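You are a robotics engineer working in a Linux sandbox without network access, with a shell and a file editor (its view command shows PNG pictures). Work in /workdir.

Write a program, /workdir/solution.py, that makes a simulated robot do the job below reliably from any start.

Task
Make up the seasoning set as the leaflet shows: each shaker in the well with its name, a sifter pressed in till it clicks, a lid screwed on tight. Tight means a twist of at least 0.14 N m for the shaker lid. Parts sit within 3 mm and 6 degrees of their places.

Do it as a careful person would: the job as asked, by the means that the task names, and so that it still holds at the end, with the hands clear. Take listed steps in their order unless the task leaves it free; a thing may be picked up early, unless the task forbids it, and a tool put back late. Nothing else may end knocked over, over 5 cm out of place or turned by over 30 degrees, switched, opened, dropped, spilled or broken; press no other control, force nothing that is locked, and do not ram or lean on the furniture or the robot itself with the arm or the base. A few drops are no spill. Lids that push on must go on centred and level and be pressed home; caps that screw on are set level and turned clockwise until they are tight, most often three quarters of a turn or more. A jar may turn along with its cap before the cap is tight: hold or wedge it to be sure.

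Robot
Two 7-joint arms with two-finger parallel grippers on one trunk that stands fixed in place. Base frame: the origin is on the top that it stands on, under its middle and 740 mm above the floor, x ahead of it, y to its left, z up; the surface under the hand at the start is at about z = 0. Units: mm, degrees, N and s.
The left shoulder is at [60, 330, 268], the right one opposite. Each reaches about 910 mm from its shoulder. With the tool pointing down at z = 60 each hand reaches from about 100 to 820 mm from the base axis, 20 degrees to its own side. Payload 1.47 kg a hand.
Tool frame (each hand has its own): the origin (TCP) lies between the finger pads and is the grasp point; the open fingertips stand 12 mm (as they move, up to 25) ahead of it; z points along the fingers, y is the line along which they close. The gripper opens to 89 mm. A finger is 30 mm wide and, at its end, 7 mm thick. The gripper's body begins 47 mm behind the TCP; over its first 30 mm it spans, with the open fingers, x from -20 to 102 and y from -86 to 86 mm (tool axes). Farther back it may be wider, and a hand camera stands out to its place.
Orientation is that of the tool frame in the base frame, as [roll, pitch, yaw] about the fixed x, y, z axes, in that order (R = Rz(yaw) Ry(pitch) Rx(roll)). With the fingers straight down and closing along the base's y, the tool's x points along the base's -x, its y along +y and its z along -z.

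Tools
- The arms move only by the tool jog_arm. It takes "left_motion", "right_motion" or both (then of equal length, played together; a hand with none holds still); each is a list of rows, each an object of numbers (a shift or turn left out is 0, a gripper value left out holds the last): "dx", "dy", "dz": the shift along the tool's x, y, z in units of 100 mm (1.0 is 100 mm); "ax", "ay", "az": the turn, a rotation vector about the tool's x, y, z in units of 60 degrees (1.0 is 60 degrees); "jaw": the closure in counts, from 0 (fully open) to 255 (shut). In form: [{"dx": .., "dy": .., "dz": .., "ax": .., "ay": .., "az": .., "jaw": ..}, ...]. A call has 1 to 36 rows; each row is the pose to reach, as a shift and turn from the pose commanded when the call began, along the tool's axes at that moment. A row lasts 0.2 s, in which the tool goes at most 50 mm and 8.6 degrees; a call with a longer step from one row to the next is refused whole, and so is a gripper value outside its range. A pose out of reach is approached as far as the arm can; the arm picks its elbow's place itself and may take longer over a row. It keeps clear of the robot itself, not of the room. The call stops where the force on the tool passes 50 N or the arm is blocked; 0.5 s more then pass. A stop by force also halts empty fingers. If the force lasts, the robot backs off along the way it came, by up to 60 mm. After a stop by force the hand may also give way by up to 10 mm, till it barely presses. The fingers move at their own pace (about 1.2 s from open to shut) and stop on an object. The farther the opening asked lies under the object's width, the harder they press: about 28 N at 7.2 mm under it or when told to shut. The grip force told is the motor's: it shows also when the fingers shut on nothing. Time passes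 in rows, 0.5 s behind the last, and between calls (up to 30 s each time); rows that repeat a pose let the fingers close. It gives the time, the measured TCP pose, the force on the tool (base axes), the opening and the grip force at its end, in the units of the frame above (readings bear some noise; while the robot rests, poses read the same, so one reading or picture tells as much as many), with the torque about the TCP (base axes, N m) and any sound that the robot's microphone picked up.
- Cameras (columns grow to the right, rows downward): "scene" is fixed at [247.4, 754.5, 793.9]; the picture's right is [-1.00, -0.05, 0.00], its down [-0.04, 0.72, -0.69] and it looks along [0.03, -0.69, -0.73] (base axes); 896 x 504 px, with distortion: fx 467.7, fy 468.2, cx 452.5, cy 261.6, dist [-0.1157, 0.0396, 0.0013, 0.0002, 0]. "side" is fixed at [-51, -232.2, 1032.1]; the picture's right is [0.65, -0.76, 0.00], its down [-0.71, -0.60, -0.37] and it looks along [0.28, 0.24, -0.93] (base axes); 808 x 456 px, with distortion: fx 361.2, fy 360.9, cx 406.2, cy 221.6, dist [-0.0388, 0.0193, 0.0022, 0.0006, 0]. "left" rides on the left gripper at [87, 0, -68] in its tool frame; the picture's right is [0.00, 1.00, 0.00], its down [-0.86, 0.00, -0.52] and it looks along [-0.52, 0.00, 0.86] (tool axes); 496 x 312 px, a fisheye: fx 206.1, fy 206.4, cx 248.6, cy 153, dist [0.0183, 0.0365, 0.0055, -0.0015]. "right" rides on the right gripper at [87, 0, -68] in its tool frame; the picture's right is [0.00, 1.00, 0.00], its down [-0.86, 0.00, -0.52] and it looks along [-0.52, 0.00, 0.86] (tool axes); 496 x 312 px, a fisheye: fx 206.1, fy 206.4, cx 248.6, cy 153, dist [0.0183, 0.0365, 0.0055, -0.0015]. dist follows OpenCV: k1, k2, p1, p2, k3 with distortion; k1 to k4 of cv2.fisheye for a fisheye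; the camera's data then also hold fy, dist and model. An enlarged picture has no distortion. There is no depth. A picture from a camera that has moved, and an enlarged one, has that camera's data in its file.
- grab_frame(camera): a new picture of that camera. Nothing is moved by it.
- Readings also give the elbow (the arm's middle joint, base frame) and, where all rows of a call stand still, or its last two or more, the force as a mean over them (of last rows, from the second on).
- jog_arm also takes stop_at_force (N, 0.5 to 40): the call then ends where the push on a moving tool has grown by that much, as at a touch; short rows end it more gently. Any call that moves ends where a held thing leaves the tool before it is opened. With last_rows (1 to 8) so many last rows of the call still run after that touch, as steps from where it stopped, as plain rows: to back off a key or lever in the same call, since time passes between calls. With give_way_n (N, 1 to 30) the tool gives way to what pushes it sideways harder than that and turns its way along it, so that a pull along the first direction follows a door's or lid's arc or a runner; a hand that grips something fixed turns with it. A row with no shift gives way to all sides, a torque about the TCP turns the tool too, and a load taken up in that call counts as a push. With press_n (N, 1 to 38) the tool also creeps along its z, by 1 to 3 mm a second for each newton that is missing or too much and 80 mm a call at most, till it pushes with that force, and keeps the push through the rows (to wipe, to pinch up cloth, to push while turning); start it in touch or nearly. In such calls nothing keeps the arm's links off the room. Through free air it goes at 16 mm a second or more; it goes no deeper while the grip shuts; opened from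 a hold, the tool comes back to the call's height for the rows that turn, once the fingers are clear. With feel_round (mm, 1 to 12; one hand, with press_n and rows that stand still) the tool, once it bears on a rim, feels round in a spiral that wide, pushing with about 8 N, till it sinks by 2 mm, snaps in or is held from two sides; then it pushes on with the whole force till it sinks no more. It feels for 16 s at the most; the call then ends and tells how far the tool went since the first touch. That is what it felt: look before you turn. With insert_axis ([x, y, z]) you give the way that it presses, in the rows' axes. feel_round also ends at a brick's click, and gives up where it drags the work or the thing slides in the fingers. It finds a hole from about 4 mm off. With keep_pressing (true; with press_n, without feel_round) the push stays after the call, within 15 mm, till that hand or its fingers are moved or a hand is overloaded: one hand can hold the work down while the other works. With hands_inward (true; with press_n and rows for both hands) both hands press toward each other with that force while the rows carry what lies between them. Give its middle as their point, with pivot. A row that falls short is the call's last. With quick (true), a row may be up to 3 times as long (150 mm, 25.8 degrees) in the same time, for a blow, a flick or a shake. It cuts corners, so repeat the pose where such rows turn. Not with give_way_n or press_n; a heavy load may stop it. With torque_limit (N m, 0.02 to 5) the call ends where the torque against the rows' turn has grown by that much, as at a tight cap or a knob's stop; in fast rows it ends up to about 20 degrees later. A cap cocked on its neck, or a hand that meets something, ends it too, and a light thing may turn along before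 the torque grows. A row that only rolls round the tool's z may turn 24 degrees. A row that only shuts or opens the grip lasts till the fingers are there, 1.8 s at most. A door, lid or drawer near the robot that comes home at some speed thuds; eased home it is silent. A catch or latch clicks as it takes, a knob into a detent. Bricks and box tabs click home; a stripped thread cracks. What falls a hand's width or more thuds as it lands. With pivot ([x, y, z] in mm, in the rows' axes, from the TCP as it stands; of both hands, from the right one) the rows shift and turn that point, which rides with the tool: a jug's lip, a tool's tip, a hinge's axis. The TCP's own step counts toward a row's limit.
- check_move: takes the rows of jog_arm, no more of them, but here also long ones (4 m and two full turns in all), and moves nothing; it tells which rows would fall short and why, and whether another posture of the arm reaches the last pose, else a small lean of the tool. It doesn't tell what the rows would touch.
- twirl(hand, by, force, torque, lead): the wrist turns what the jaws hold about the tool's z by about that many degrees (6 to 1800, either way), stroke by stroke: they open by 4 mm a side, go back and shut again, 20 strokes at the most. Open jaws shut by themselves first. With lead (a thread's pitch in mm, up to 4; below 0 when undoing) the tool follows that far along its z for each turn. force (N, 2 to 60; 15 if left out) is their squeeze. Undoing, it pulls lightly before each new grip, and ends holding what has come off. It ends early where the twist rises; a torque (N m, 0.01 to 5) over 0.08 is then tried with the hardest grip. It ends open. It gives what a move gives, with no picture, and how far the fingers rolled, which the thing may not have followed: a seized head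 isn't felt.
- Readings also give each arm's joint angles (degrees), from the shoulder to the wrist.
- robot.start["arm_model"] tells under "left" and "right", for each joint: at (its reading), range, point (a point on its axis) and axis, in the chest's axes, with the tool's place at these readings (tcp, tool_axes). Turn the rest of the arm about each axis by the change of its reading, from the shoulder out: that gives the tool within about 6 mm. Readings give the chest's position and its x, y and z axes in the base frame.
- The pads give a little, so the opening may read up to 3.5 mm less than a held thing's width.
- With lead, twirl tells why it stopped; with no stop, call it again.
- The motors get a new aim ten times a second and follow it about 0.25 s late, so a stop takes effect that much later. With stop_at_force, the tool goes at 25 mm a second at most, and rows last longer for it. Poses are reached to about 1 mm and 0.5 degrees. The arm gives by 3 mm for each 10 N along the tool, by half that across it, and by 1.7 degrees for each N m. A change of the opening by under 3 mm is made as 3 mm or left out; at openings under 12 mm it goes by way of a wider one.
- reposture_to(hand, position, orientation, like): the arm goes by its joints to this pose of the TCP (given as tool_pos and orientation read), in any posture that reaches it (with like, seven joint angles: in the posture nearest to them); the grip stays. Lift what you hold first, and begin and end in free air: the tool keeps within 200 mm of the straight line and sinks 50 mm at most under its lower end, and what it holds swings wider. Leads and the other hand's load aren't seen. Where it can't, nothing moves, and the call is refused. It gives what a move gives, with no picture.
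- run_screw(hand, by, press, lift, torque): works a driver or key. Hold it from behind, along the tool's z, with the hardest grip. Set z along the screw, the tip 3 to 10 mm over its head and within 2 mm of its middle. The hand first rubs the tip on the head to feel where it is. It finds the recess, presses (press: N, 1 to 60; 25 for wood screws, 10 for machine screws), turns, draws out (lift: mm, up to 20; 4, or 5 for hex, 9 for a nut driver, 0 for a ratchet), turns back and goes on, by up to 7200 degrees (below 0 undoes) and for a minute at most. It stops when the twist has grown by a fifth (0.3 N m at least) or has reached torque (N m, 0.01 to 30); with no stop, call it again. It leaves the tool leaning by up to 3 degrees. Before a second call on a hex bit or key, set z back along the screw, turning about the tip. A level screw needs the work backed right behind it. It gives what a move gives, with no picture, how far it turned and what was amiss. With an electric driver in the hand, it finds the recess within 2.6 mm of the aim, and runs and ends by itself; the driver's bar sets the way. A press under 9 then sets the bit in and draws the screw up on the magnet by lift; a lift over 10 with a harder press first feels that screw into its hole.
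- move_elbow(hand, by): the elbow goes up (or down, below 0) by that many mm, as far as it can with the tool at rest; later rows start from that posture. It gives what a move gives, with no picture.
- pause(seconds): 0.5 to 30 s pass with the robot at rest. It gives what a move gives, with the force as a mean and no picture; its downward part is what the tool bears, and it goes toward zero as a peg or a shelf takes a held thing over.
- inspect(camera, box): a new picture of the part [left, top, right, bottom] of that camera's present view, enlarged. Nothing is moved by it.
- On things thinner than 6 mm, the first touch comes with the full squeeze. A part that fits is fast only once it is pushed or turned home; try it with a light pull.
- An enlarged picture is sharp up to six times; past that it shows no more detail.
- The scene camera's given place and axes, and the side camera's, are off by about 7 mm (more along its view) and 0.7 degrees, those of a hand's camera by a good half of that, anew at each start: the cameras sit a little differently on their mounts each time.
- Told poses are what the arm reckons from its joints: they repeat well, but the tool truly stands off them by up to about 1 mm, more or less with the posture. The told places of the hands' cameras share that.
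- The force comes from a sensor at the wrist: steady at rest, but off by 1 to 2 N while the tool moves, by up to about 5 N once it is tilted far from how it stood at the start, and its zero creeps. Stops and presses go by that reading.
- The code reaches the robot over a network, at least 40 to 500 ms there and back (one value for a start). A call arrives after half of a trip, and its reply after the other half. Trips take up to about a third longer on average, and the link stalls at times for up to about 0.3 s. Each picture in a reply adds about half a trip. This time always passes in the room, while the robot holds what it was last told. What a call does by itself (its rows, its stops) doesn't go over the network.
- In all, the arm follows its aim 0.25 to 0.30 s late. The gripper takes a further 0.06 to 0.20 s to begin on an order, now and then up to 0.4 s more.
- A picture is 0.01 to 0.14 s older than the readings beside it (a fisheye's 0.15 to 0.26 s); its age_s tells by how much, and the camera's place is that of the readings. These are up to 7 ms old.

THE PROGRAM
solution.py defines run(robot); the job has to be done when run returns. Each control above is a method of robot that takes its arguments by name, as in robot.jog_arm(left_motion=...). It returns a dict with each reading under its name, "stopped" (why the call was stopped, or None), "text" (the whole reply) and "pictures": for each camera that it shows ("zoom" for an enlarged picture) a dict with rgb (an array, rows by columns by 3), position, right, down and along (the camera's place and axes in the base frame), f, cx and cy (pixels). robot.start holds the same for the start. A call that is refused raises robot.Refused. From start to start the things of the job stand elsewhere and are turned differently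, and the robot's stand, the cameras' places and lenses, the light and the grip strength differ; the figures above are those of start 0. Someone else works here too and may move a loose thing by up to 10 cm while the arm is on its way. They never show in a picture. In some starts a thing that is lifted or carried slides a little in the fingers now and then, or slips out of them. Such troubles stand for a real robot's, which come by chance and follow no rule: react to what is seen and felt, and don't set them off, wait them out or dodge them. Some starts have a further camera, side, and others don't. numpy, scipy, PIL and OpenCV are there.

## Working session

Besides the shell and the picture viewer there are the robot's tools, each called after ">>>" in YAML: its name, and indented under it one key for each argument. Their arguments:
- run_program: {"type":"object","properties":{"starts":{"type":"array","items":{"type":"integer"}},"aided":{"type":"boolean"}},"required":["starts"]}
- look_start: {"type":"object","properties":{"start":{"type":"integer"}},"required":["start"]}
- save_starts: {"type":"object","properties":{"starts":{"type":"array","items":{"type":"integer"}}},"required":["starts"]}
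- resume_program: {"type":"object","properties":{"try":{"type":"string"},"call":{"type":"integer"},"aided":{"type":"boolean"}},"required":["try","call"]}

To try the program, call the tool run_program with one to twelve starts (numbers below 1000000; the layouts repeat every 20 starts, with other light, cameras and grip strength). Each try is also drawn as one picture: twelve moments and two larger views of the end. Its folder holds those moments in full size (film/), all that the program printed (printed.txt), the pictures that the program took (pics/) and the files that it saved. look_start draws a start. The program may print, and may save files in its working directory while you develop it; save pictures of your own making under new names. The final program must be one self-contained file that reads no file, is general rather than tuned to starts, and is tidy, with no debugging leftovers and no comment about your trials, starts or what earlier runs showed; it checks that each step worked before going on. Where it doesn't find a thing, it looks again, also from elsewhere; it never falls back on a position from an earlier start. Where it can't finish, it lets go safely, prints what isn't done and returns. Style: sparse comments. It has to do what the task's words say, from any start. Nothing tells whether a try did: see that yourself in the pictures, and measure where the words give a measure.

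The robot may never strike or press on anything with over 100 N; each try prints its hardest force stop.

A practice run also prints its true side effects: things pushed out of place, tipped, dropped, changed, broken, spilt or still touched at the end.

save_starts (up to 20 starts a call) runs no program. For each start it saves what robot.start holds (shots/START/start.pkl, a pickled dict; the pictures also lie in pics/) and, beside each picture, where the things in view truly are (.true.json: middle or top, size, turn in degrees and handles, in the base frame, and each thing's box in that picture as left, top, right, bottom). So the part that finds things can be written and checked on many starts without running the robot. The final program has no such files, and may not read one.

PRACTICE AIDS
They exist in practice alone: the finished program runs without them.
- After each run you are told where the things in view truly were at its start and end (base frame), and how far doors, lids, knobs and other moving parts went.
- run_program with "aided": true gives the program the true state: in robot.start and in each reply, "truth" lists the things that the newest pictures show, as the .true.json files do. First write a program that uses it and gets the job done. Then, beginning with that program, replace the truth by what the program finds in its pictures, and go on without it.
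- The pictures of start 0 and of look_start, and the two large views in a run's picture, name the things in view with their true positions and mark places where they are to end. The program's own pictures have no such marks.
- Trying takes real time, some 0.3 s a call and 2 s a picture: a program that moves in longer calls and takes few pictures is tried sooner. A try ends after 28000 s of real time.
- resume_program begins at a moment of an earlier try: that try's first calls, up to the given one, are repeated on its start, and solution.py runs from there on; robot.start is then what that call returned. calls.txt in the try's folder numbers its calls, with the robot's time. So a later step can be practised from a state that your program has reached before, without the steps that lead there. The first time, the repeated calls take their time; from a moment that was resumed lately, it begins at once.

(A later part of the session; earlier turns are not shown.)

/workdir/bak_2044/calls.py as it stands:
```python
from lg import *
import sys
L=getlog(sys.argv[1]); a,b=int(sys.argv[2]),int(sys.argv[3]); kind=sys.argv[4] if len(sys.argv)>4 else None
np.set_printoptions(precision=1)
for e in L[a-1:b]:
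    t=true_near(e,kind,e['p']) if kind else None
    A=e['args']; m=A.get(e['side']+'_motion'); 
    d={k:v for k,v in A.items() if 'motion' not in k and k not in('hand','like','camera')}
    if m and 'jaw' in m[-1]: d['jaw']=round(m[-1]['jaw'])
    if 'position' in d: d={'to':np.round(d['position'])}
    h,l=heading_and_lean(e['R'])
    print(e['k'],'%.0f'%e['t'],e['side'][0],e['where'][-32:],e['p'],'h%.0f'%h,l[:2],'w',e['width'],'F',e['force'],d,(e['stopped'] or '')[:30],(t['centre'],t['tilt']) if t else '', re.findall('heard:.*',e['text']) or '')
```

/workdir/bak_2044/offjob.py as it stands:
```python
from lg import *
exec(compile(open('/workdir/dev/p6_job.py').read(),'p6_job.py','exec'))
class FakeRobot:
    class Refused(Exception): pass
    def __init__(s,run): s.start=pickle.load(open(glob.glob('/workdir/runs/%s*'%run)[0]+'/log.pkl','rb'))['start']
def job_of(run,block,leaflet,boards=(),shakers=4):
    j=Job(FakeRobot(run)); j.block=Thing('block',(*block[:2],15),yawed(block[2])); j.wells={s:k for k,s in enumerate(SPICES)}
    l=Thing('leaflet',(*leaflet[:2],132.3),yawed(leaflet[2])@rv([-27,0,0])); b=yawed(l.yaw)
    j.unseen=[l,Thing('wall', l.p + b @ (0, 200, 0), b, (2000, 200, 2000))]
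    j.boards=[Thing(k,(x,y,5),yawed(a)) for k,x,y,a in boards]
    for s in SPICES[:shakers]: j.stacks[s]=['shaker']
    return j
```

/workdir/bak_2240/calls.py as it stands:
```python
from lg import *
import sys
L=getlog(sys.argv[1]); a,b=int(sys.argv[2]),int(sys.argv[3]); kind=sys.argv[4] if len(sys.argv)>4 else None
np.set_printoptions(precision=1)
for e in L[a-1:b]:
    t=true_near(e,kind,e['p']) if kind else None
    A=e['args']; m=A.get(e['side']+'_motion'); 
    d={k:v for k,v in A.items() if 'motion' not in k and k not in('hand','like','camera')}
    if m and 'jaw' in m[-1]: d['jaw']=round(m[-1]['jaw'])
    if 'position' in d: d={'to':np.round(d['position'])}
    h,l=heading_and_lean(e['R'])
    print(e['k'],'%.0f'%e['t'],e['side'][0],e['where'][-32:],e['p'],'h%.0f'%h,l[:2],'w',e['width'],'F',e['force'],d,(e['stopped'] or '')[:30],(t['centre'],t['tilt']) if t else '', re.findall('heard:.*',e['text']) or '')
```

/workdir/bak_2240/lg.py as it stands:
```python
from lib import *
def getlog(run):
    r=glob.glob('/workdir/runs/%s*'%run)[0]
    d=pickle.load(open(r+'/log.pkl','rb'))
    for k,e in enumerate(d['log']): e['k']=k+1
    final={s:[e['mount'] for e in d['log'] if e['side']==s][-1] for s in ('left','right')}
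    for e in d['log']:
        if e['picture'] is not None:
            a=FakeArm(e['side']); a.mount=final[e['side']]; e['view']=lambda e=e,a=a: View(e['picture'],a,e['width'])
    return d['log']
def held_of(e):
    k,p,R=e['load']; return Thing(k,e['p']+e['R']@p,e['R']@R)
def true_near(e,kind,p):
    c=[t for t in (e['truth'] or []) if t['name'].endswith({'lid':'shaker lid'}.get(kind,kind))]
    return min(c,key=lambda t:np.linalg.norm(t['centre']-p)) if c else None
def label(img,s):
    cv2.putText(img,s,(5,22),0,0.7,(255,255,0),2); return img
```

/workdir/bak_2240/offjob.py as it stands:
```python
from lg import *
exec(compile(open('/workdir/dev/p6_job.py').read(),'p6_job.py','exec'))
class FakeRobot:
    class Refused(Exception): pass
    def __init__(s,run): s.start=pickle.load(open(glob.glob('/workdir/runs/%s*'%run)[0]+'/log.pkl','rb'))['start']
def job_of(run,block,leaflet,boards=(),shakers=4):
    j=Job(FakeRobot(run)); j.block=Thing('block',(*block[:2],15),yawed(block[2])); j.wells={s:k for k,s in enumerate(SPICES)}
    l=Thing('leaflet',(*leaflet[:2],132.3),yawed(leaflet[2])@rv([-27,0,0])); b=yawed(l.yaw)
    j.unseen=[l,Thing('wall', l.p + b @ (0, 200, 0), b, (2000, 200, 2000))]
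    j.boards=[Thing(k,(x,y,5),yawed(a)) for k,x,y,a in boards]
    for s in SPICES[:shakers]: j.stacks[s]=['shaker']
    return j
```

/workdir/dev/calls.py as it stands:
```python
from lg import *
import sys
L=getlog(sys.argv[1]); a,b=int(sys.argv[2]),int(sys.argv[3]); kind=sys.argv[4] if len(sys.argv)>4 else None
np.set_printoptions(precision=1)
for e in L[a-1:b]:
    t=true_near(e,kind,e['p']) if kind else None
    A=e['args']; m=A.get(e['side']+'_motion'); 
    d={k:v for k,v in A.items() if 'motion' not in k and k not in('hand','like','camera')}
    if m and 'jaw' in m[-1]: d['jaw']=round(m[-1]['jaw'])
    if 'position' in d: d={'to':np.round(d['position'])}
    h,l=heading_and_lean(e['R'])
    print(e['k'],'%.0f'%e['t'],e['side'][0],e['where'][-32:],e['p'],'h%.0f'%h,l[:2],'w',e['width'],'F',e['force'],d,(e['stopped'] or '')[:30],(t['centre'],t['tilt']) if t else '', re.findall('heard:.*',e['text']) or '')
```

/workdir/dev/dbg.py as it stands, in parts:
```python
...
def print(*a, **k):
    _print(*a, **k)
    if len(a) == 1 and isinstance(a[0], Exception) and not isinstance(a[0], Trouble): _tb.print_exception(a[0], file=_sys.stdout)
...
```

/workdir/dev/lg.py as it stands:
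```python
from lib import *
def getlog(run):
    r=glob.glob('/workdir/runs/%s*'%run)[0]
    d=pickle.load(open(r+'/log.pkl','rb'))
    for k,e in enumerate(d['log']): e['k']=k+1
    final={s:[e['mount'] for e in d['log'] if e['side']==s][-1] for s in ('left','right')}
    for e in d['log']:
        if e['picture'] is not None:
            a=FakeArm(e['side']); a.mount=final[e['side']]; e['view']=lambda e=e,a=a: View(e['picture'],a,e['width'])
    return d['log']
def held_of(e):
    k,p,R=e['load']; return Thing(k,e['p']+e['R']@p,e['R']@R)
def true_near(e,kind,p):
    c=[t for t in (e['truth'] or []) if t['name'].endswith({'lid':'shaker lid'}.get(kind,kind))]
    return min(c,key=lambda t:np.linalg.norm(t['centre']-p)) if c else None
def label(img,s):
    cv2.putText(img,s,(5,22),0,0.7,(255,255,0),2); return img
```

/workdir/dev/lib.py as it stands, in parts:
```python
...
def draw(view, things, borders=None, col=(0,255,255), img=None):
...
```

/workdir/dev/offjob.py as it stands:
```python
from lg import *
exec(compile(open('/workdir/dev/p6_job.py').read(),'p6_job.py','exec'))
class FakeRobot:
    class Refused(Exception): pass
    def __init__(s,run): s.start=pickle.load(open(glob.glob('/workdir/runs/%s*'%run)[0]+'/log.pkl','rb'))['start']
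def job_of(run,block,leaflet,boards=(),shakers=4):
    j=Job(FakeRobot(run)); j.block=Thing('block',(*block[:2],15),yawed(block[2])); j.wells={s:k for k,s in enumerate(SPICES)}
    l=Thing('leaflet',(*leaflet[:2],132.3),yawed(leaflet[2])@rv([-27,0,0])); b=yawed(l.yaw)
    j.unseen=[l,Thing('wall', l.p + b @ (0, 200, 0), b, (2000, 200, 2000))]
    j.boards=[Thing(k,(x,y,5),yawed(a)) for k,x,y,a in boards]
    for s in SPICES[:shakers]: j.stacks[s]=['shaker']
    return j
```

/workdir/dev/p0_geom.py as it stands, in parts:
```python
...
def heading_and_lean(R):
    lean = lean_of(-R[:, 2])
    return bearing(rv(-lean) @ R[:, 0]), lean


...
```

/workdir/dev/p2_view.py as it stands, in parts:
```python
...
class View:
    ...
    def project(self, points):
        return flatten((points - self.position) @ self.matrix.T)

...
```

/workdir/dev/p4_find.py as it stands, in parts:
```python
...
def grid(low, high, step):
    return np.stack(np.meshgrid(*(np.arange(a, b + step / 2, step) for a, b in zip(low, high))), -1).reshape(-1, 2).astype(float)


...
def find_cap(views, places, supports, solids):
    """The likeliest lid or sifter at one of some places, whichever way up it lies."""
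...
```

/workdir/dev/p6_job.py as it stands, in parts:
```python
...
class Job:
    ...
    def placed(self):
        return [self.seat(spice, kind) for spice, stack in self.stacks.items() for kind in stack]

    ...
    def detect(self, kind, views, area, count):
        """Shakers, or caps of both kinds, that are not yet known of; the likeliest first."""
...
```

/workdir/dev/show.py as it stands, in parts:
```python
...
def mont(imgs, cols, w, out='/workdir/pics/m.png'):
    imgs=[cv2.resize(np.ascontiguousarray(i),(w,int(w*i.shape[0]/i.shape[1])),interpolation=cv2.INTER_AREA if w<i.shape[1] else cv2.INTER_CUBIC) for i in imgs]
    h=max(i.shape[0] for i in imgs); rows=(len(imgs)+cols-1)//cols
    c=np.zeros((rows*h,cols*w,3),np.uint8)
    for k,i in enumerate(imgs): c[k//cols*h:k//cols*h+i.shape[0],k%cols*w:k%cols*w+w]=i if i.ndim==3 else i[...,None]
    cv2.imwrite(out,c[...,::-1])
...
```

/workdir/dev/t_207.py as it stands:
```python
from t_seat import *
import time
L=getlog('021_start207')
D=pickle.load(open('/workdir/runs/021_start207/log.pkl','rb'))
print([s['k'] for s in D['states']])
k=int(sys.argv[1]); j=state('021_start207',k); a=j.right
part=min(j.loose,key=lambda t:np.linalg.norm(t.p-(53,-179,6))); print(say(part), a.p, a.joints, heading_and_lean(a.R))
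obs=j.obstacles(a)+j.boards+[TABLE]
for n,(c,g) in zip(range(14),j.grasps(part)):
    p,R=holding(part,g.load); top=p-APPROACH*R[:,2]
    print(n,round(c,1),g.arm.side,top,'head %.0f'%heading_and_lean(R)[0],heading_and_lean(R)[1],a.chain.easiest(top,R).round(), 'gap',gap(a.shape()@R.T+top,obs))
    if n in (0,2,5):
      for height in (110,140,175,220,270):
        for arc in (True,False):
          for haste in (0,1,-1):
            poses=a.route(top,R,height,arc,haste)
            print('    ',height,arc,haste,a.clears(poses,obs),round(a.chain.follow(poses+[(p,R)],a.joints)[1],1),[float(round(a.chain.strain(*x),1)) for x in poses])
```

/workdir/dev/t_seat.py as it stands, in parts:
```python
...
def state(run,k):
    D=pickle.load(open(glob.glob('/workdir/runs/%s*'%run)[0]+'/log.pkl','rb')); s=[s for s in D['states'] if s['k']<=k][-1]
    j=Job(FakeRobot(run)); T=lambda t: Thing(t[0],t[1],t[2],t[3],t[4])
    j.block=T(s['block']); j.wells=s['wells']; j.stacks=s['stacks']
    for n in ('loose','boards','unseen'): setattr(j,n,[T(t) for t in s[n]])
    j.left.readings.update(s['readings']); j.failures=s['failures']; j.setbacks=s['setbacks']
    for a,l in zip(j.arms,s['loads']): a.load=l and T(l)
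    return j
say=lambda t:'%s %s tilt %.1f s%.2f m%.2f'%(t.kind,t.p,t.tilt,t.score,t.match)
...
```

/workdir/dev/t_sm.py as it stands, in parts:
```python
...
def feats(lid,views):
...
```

```bash
cd /workdir/dev && python3 t_207.py 424 2>&1 | cut -c1-200; python3 calls.py 021_start207 533 565 | cut -c1-200
```

```text
[110, 131, 138, 155, 170, 189, 207, 223, 240, 267, 284, 307, 330, 346, 371, 391, 413, 421, 428, 435, 441, 447, 454, 462, 470, 477, 483, 490, 498, 505, 511, 517, 524, 532, 550, 562, 585, 605, 654, 679,
sifter [  51.86 -179.79    6.08] tilt 0.0 s0.00 m0.00 [ 139.9 -129.1  137. ] [ 15.6 -39.   41.8 157.1  30.9  77.7   2.9] (np.float64(30.099999999999998), array([-9.98, 17.22,  0.  ]))
0 -40.1 right [  42.86 -167.85   94.39] head 127 [-7.99 -6.02  0.  ] [  25.   75.  107.  163.  120.  -85. -120.] gap 17.369707027794345
     110 True 0 True inf [5.8, inf, 13.0]
     110 True 1 False inf [5.6, inf, inf, 13.0]
     110 True -1 True inf [3.1, 6.0, inf, 13.0]
     110 False 0 True inf [5.6, inf, 13.0]
     110 False 1 True inf [5.4, inf, inf, 13.0]
     110 False -1 True inf [2.9, 6.3, inf, 13.0]
     140 True 0 True inf [5.6, inf, 13.0]
     140 True 1 False inf [5.4, inf, inf, 13.0]
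     140 True -1 True inf [3.1, 6.0, inf, 13.0]
     140 False 0 True inf [5.4, inf, 13.0]
     140 False 1 True inf [5.3, inf, inf, 13.0]
     140 False -1 True inf [3.0, 6.2, inf, 13.0]
     175 True 0 True inf [1.7, 5.5, inf, 13.0]
     175 True 1 False inf [1.7, 5.1, 13.1, inf, 13.0]
     175 True -1 True inf [1.7, 3.2, 7.4, inf, 13.0]
     175 False 0 True inf [1.7, 5.8, inf, 13.0]
     175 False 1 True inf [1.7, 4.9, inf, inf, 13.0]
     175 False -1 True inf [1.7, 3.1, 8.4, inf, 13.0]
     220 True 0 True inf [1.8, 5.6, inf, 13.0]
     220 True 1 False inf [1.8, 4.7, inf, inf, 13.0]
     220 True -1 True inf [1.8, 3.1, 8.4, inf, 13.0]
     220 False 0 True inf [1.8, 6.2, inf, 13.0]
     220 False 1 True inf [1.8, 4.6, inf, inf, 13.0]
     220 False -1 True inf [1.8, 3.0, 11.1, inf, 13.0]
     270 True 0 True inf [1.8, 4.4, 10.3, 13.0]
     270 True 1 False inf [1.8, 4.2, 6.2, 10.3, 13.0]
     270 True -1 True inf [1.8, 2.8, 4.7, 10.3, 13.0]
     270 False 0 True inf [1.8, 4.3, 10.3, 13.0]
     270 False 1 True inf [1.8, 4.1, 7.0, 10.3, 13.0]
     270 False -1 True inf [1.8, 2.8, 5.1, 10.3, 13.0]
1 -174.5 right [  53.94 -164.99   94.39] head 82 [-9.9   1.39  0.  ] [ -14.  -79.   73.  161. -119.  -87.  102.] gap 20.625965675924682
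2 -758.3 right [  57.71 -166.03   94.39] head 67 [-9.21  3.91  0.  ] [ -17.  -76.   73.  162. -120.  -86.  114.] gap 40.0
     110 True 0 True inf [inf, 12.2]
     110 True 1 True inf [5.6, inf, 12.2]
     110 True -1 True inf [3.6, inf, 12.2]
     110 False 0 True inf [inf, 12.2]
     110 False 1 True inf [5.5, inf, 12.2]
     110 False -1 True inf [3.5, inf, 12.2]
     140 True 0 True inf [inf, 12.2]
     140 True 1 True inf [5.4, inf, 12.2]
     140 True -1 True inf [3.7, inf, 12.2]
     140 False 0 True inf [inf, 12.2]
     140 False 1 True inf [5.3, inf, 12.2]
     140 False -1 True inf [3.5, inf, 12.2]
     175 True 0 True inf [1.7, inf, 12.2]
     175 True 1 True inf [1.7, 5.2, inf, 12.2]
     175 True -1 True inf [1.7, 3.6, inf, 12.2]
     175 False 0 True inf [1.7, inf, 12.2]
     175 False 1 True inf [1.7, 5.3, inf, 12.2]
     175 False -1 True inf [1.7, 3.6, inf, 12.2]
     220 True 0 True inf [1.8, inf, 12.2]
     220 True 1 True inf [1.8, 5.1, inf, 12.2]
     220 True -1 True inf [1.8, 3.5, inf, 12.2]
     220 False 0 True inf [1.8, inf, 12.2]
     220 False 1 True inf [1.8, 5.4, inf, 12.2]
     220 False -1 True inf [1.8, 3.4, inf, 12.2]
     270 True 0 True inf [1.8, 14.5, 12.2]
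     270 True 1 True inf [1.8, 4.3, 14.5, 12.2]
     270 True -1 True inf [1.8, 3.1, 14.5, 12.2]
     270 False 0 True inf [1.8, 14.5, 12.2]
     270 False 1 True inf [1.8, 4.2, 14.5, 12.2]
     270 False -1 True inf [1.8, 3.0, 14.5, 12.2]
3 -545.9 right [  33.87 -165.74   93.  ] head -38 [-6.16 -7.88  0.  ] [-151.  -70.  -73.  162.  120.  -82.   48.] gap 31.273774722060736
4 16.1 right [  38.12 -161.56   93.  ] head -53 [-7.99 -6.02  0.  ] [ 27.  74. 106. 161. 119. -85.  60.] gap 17.27112663977927
5 -178.0 right [  65.92 -161.8    93.  ] head -128 [-7.88  6.16  0.  ] [ -21.  -72.   74.  162. -119.  -84.  -54.] gap 23.37843162011373
     110 True 0 True inf [3.3, 5.3, inf, 10.3]
     110 True 1 True inf [2.9, 9.1, 5.8, 11.3, inf, 10.3]
     110 True -1 True inf [2.2, 2.9, 4.2, 5.7, inf, 10.3]
     110 False 0 True inf [3.3, 5.3, inf, 10.3]
     110 False 1 True inf [2.9, 9.1, 5.7, 11.9, inf, 10.3]
     110 False -1 True inf [2.1, 2.8, 4.1, 5.7, inf, 10.3]
     140 True 0 True inf [3.4, 5.2, inf, 10.3]
     140 True 1 True inf [3.0, 8.9, 5.6, 8.1, inf, 10.3]
     140 True -1 True inf [2.2, 3.0, 4.3, 5.7, inf, 10.3]
     140 False 0 True inf [3.3, 5.1, inf, 10.3]
     140 False 1 True inf [2.9, 9.0, 5.5, 8.4, inf, 10.3]
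     140 False -1 True inf [2.2, 2.9, 4.1, 5.9, inf, 10.3]
     175 True 0 True inf [1.7, 3.4, 5.5, inf, 10.3]
     175 True 1 True inf [1.7, 3.0, 8.2, 6.0, 9.0, inf, 10.3]
     175 True -1 True inf [1.7, 2.4, 3.1, 4.0, 7.4, inf, 10.3]
     175 False 0 True inf [1.7, 3.3, 5.7, inf, 10.3]
     175 False 1 True inf [1.7, 3.0, 8.2, 6.1, 9.5, inf, 10.3]
     175 False -1 True inf [1.7, 2.3, 3.0, 4.0, 7.8, inf, 10.3]
     220 True 0 True inf [1.8, 3.2, 5.9, inf, 10.3]
     220 True 1 True inf [1.8, 3.0, 7.3, 6.5, 13.1, inf, 10.3]
     220 True -1 True inf [1.8, 2.5, 2.9, 4.0, 8.4, inf, 10.3]
     220 False 0 True inf [1.8, 3.1, 6.2, inf, 10.3]
     220 False 1 True inf [1.8, 2.9, 7.4, 6.8, 13.8, inf, 10.3]
     220 False -1 True inf [1.8, 2.4, 2.9, 4.1, 8.9, inf, 10.3]
     270 True 0 True inf [1.8, 2.9, 4.0, 9.1, 10.3]
     270 True 1 True inf [1.8, 2.7, 6.3, 5.0, 6.2, 9.1, 10.3]
     270 True -1 True inf [1.8, 2.2, 2.8, 3.4, 4.7, 9.1, 10.3]
     270 False 0 True inf [1.8, 2.9, 4.0, 9.1, 10.3]
     270 False 1 True inf [1.8, 2.6, 6.4, 4.9, 6.4, 9.1, 10.3]
     270 False -1 True inf [1.8, 2.2, 2.7, 3.4, 4.8, 9.1, 10.3]
6 -796.6 right [  33.87 -165.74   93.  ] head 142 [-6.16 -7.88  0.  ] [-151.  -70.  -73.  162.  120.  -82. -132.] gap 37.29599004043795
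7 -6.5 right [  55.04 -157.18   93.  ] head 82 [-9.9   1.39  0.  ] [ -15.  -76.   74.  160. -119.  -85.  104.] gap 16.188274956121475
8 -935.1 right [  60.78 -158.78   93.  ] head 67 [-9.21  3.91  0.  ] [ -18.  -72.   74.  160. -120.  -83.  116.] gap 40.0
9 -939.6 right [  65.92 -161.8    93.  ] head 52 [-7.88  6.16  0.  ] [ -21.  -72.   74.  162. -119.  -84.  126.] gap 40.0
10 -149.7 right [  30.14 -176.74   93.24] head -8 [ -2.78 -19.81   0.  ] [-134.  -66.  -78.  164.  120.  -86.   34.] gap 26.088842615235748
11 -607.7 right [  31.67 -171.22   93.24] head -23 [ -7.81 -18.41   0.  ] [-137.  -71.  -80.  160.  120.  -90.   44.] gap 40.0
12 -576.7 right [  34.58 -166.29   93.24] head -38 [-12.31 -15.76   0.  ] [   0.   88.  112.  165.  -60.  112. -154.] gap 31.758260582419233
13 -37.1 right [  60.43 -159.6    93.24] head -113 [-18.41   7.81   0.  ] [ 12. -86.  70. 162.  57. 108. 140.] gap 22.40622252900316
533 960 r xamine/look_round/look/go/travel [ 154.  -168.9  141. ] h15 [-4.5 16.6] w 53.5 F [0.1, 0.9, -0.8] {'to': array([ 154., -169.,  141.])}   
534 962 r xamine/look_round/look/go/travel [  95.4 -135.6  106. ] h45 [-14.4  14. ] w 53.5 F [0.2, 0.9, -0.6] {'to': array([  96., -136.,  107.])}   
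535 963 r e/look_round/look/go/travel/rest [  95.8 -135.9  106.1] h45 [-14.2  14.1] w 53.5 F [-0.1, 1.1, -0.6] {'seconds': 0.5}   
536 963 r ine/look_round/look/picture/zoom [  95.8 -135.9  106.1] h45 [-14.2  14.1] w 53.5 F [-0.1, 1.1, -0.6] {'box': [210, 109, 287, 191]}   
537 967 r xamine/look_round/look/go/travel [ 154.1 -169.3  140.9] h15 [-4.5 16.7] w 53.5 F [-0.2, 0.8, -0.6] {'to': array([ 154., -169.,  141.])}   
538 968 r xamine/look_round/look/go/travel [ 194.8 -218.   175.4] h-15 [ 5.4 19.3] w 53.5 F [-0.3, 0.6, -1.0] {'to': array([ 195., -218.,  176.])}   
539 969 r e/look_round/look/go/travel/rest [ 194.8 -218.1  175.4] h-15 [ 5.2 19.2] w 53.5 F [-0.3, 0.7, -1.0] {'seconds': 0.5}   
540 969 r ine/look_round/look/picture/zoom [ 194.8 -218.1  175.4] h-15 [ 5.2 19.2] w 53.5 F [-0.3, 0.7, -1.0] {'box': [224, 124, 273, 179]}   
541 981 r fetch/go/travel [ 141.  -172.9  131.4] h-71 [-9.1 18.5] w 53.5 F [0.2, 0.6, -0.7] {'to': array([ 142., -173.,  132.])}   
542 983 r fetch/go/travel [  74.3 -151.8   87.7] h-128 [-23.6  18.5] w 53.5 F [-0.1, 1.3, -0.6] {'to': array([  74., -152.,   88.])}   
543 984 r fetch/go/travel/rest [  74.6 -151.4   87.8] h-128 [-23.6  18.5] w 53.5 F [-0.1, 1.4, -0.5] {'seconds': 0.5}   
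544 985 r fetch/grip [  74.6 -151.4   87.8] h-128 [-23.7  18.4] w 53.5 F [0.1, 1.2, -0.8] {'jaw': 100}   
545 985 r fetch/picture/zoom [  74.6 -151.4   87.8] h-128 [-23.7  18.4] w 53.5 F [0.1, 1.2, -0.8] {'box': [216, 121, 281, 187]}   
546 990 r fetch/take/feel [  55.6 -173.5   37.4] h-128 [-23.7  18.4] w 53.5 F [-0.2, 1.2, -0.6] {'stop_at_force': 6}   
547 990 r fetch/take/settle [  56.2 -174.2   36.5] h-128 [-23.7  18.4] w 53.5 F [0.1, 1.1, -0.5] {}   
548 992 r fetch/take/feel [  54.4 -175.7   33.9] h-128 [-23.7  18.4] w 53.5 F [0.0, 1.2, -0.8] {'stop_at_force': 4}   
549 994 r fetch/take/grip [  54.4 -175.6   33.9] h-128 [-23.8  18.5] w 32.4 F [-0.2, 1.1, -0.2] {'jaw': 255}   
550 995 r fetch/glide [  54.7 -176.1   78.9] h-128 [-23.7  18.4] w 32.4 F [0.0, 1.2, -0.9] {}   
551 995 r put_down/go/travel [  54.7 -176.1   78.9] h-128 [-23.7  18.4] w 32.4 F [0.0, 1.2, -0.9] {'to': array([ 105., -132.,   82.])}   
552 995 r put_down/go/travel [  54.7 -176.1   78.9] h-128 [-23.7  18.4] w 32.4 F [0.0, 1.2, -0.9] {'to': array([ 105., -132.,   82.])}   
553 995 r put_down/go/travel [  54.7 -176.1   78.9] h-128 [-23.7  18.4] w 32.4 F [0.0, 1.2, -0.9] {'to': array([ 110., -134.,   82.])}   
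554 995 r put_down/go/travel [  54.7 -176.1   78.9] h-128 [-23.7  18.4] w 32.4 F [0.0, 1.2, -0.9] {'to': array([ 110., -133.,   82.])}   
555 999 r put_down/go/travel [ 126.4 -156.1   81.7] h-95 [-20.9   3.4] w 32.4 F [-0.2, 1.5, -0.4] {'to': array([ 127., -157.,   82.])}   
556 1000 r put_down/go/travel [ 198.7 -136.7   84.9] h-63 [-18. -11.] w 32.4 F [-0.3, 1.7, -0.7] {'to': array([ 199., -137.,   85.])}   
557 1002 r put_down/go/travel [ 271.6 -118.4   88.1] h-30 [-14.8 -25.7] w 32.4 F [-0.2, 2.2, -0.2] {'to': array([ 271., -118.,   88.])}   
558 1003 r put_down/go/travel/rest [ 271.5 -118.5   88.2] h-30 [-14.8 -25.7] w 32.4 F [0.0, 2.0, -0.2] {'seconds': 0.5}   
559 1006 r put_down/feel [ 271.5 -116.7   51.4] h-30 [-14.8 -25.7] w 32.4 F [-0.2, 2.0, 0.0] {'stop_at_force': 4}   
560 1008 r put_down/feel [ 271.6 -117.1   44. ] h-30 [-14.8 -25.7] w 32.4 F [-0.2, 2.3, 0.4] {'stop_at_force': 2.5} stopped in row 7 (right hand):  
561 1009 r put_down/release/grip [ 271.4 -118.    44. ] h-30 [-14.8 -25.7] w 43.2 F [0.1, 2.1, 0.2] {'jaw': 131}   
562 1011 r put_down/glide [ 242.3 -101.   100.1] h-30 [-14.8 -25.8] w 43.2 F [0.2, 1.9, -0.4] {}   
563 1012 r e/look_round/look/go/park/travel [ 321.2 -141.2  166.6] h-14 [ -9.8 -17.2] w 43.2 F [0.0, 2.1, 0.0] {'to': array([ 321., -141.,  167.])}   
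564 1014 r e/look_round/look/go/park/travel [ 390.5 -208.9  233.7] h3 [-5.  -8.5] w 43.2 F [-0.2, 1.2, -0.4] {'to': array([ 390., -209.,  233.])}   
565 1016 r e/look_round/look/go/park/travel [ 440.1 -300.3  300.2] h20 [-0.  -0.2] w 43.2 F [-0.5, 0.6, -0.6] {'to': array([ 440., -300.,  300.])}   
```

```bash
cd /workdir/dev && cat > t_206.py <<'E'
from t_seat import *
L=getlog('021_start206'); c=np.array([230,-282,17.])
pk=[e for e in L if e['picture'] is not None and 'examine' in e['where']]
ims=[]
for a,b in zip(pk[::2],pk[1::2]):
    va,vb=a['view'](),b['view']()
    if np.abs(va.project(c)-248).max()<100 and np.abs(vb.project(c)-248).max()<100:
        j=state('021_start206',a['k'])
        f=find_cap([va,vb],grid(c[:2]-18,c[:2]+18,3),j.boards+[j.block],j.placed()+j.fixtures)
        print(a['k'],a['side'],a['p'],heading_and_lean(a['R']),b['p'],heading_and_lean(b['R']),say(f),feats(f,[va,vb]) if 0 else '')
        ims+=[label(draw(v,[f]),str(a['k'])) for v in (va,vb)]
mont(ims,4,400)
E
python3 t_206.py
```

```text
545 left [ 245.2 -222.9  115.6] (np.float64(74.88254720181517), array([-19.09,   5.26,   0.  ])) [ 229.2 -182.9  146.4] (np.float64(89.91763270240772), array([-20.  ,  -0.07,   0.  ])) lid [ 231.99 -267.62    8.29] tilt 173.4 s0.68 m0.44 
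722 left [ 245.5 -223.9  113.2] (np.float64(74.8), array([-19.4 ,   5.27,   0.  ])) [ 229.3 -184.   144.2] (np.float64(89.91763270240772), array([-20.  ,  -0.07,   0.  ])) lid [ 231.96 -266.77    9.94] tilt 175.0 s0.68 m0.44 
923 left [ 245.1 -223.4  114.9] (np.float64(74.8), array([-19.11,   5.19,   0.  ])) [ 229.5 -182.5  146.2] (np.float64(89.98236729759229), array([-20. ,   0.1,   0. ])) lid [ 233.5  -269.11    8.11] tilt 5.7 s0.73 m0.50 
1041 left [ 246.1 -222.8  116. ] (np.float64(75.08218728260476), array([-19.49,   5.29,   0.  ])) [ 230.  -182.8  147.1] (np.float64(90.1), array([-20.1 ,  -0.04,   0.  ])) lid [ 231.96 -274.03   22.48] tilt 76.6 s0.71 m0.48 
1048 left [ 257.2 -226.2  168.3] (np.float64(59.99999999999999), array([-0.1 , -0.17,  0.  ])) [ 232.8 -207.6  110.1] (np.float64(89.81754273652558), array([-19.9 ,  -0.03,   0.  ])) lid [ 232.07 -280.04   18.08] tilt 24.5 s0.99 m0.80 
```

View /workdir/pics/m.png

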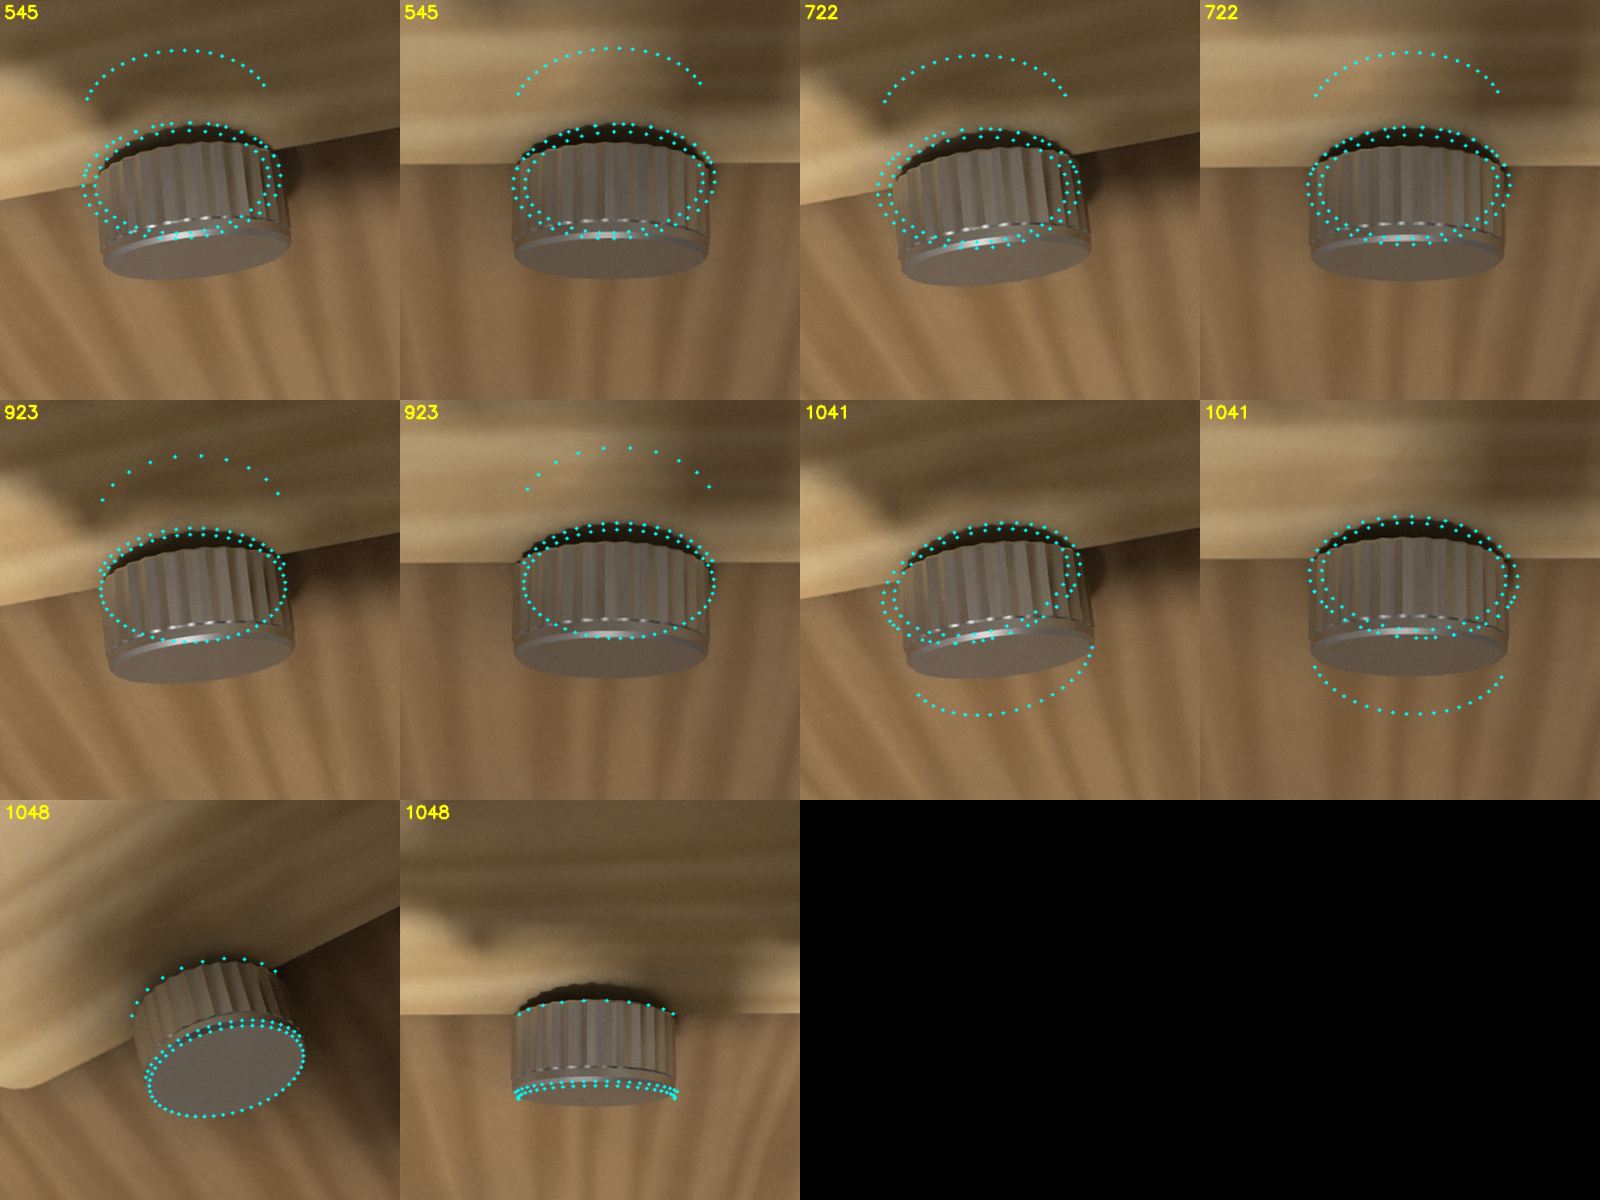

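```bash
cd /workdir/dev && cat > t_202.py <<'E'
from t_seat import *
L=getlog('021_start202')
pk=[e for e in L[565:582] if e['picture'] is not None and 'seek' in e['where']]
views=[e['view']() for e in pk]; j=state('021_start202',pk[0]['k'])
for e in pk: print(e['k'],e['side'],e['p'],heading_and_lean(e['R']))
j.blanks=[]
F=j.detect('lid',views,(np.array((120,-450)),np.array((470,-100))),14)
for f in F: print(say(f))
mont([draw(v,F) for v in views],2,700)
E
python3 t_202.py; python3 calls.py 021_start202 555 575 | cut -c1-200
```

```text
576 left [ 355.7 -125.6  199.2] (np.float64(59.99999999999999), array([-17.32,  10.  ,   0.  ]))
581 left [ 195.8 -125.1  199.1] (np.float64(120.04683180747539), array([-17.54,  -9.82,   0.  ]))
lid [ 404.95 -284.42   27.01] tilt 40.0 s0.78 m0.73
lid [ 273.19 -336.32   14.96] tilt 159.9 s0.62 m0.48
lid [ 319.95 -413.66   21.6 ] tilt 130.5 s0.59 m0.58
lid [ 267.26 -310.64   22.24] tilt 21.0 s0.47 m0.40
555 963 r fetch/go/travel [ 346.7 -276.8  202.4] h97 [0.5 5. ] w 62.1 F [-0.4, 0.3, 0.3] {'to': array([ 347., -277.,  202.])}   
556 965 r fetch/go/travel [ 253.  -272.6  104.1] h175 [0.9 9.8] w 62.1 F [-0.3, 0.3, 0.1] {'to': array([ 253., -273.,  104.])}   
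557 966 r fetch/go/travel/rest [ 253.1 -272.6  104.2] h175 [0.8 9.8] w 62.1 F [-0.3, 0.1, 0.2] {'seconds': 0.5}   
558 968 r fetch/grip [ 253.1 -272.6  104.2] h175 [0.8 9.8] w 62.1 F [-0.2, 0.1, 0.2] {'jaw': 77}   
559 968 r fetch/picture/zoom [ 253.1 -272.6  104.2] h175 [0.8 9.8] w 62.1 F [-0.2, 0.1, 0.2] {'box': [208, 108, 288, 190]}   
560 971 r fetch/take/feel [ 243.2 -274.2   45.8] h175 [0.8 9.8] w 62.1 F [-0.3, 0.3, 0.1] {'stop_at_force': 6}   
561 972 r fetch/take/feel [ 242.3 -274.4   40.1] h175 [0.8 9.8] w 62.1 F [-0.3, 0.0, 0.1] {'stop_at_force': 4}   
562 974 r fetch/take/grip [ 242.3 -274.4   40.1] h174 [0.9 9.8] w 41.1 F [-0.5, 0.1, 0.4] {'jaw': 255}   
563 976 r fetch/glide [ 241.9 -274.6   85.5] h175 [ 0.8 10. ] w 41.1 F [-0.5, 0.2, 0.0] {}   
564 980 r put_down/go/travel/call/rest [ 277.7 -263.    86.1] h90 [-2.8  6. ] w 0.0 F [-0.3, 0.1, 0.1] {'seconds': 0.5}   
565 980 r put_down/go/travel [ 277.7 -263.    86.1] h90 [-2.8  6. ] w 0.0 F [-0.3, 0.1, 0.1] {'to': array([ 278., -262.,   85.])}   
566 982 r k/look_round/look/go/park/travel [ 358.8 -272.8  192.9] h55 [-1.3  3. ] w 0.0 F [-0.9, -0.3, -0.6] {'to': array([ 359., -273.,  193.])}   
567 984 r k/look_round/look/go/park/travel [ 440.4 -299.9  300.4] h20 [ 0.  -0.1] w 0.0 F [-0.2, 0.2, 0.0] {'to': array([ 440., -300.,  300.])}   
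568 985 r k_round/look/go/park/travel/rest [ 440.1 -300.1  300. ] h20 [ 0.  -0.1] w 0.0 F [-0.4, 0.2, -0.3] {'seconds': 0.5}   
569 987 l seek/look_round/look/go/travel [335.  445.6 283.6] h35 [-2.7  1.5] w 53.7 F [-0.7, 0.3, -0.8] {'to': array([335., 445., 283.])}   
570 989 l seek/look_round/look/go/travel [338.3 330.5 266.2] h40 [-5.6  3.1] w 53.7 F [-0.5, 0.0, -0.8] {'to': array([339., 331., 266.])}   
571 990 l seek/look_round/look/go/travel [342.7 217.  249.5] h45 [-8.4  4.9] w 53.7 F [-0.6, 0.2, -0.9] {'to': array([343., 217., 249.])}   
572 991 l seek/look_round/look/go/travel [347.2 102.6 232.3] h50 [-11.3   6.8] w 53.7 F [-0.4, 0.3, -1.1] {'to': array([347., 103., 233.])}   
573 992 l seek/look_round/look/go/travel [350.9 -11.4 216.1] h55 [-14.2   8.3] w 53.7 F [-0.6, 0.4, -1.0] {'to': array([351., -12., 216.])}   
574 994 l seek/look_round/look/go/travel [ 356.  -125.8  199. ] h60 [-17.2  10.1] w 53.7 F [-0.9, 0.0, -1.2] {'to': array([ 355., -126.,  199.])}   
575 995 l k/look_round/look/go/travel/rest [ 355.7 -125.6  199.2] h60 [-17.3  10. ] w 53.7 F [-0.5, 0.5, -1.0] {'seconds': 0.5}   
```

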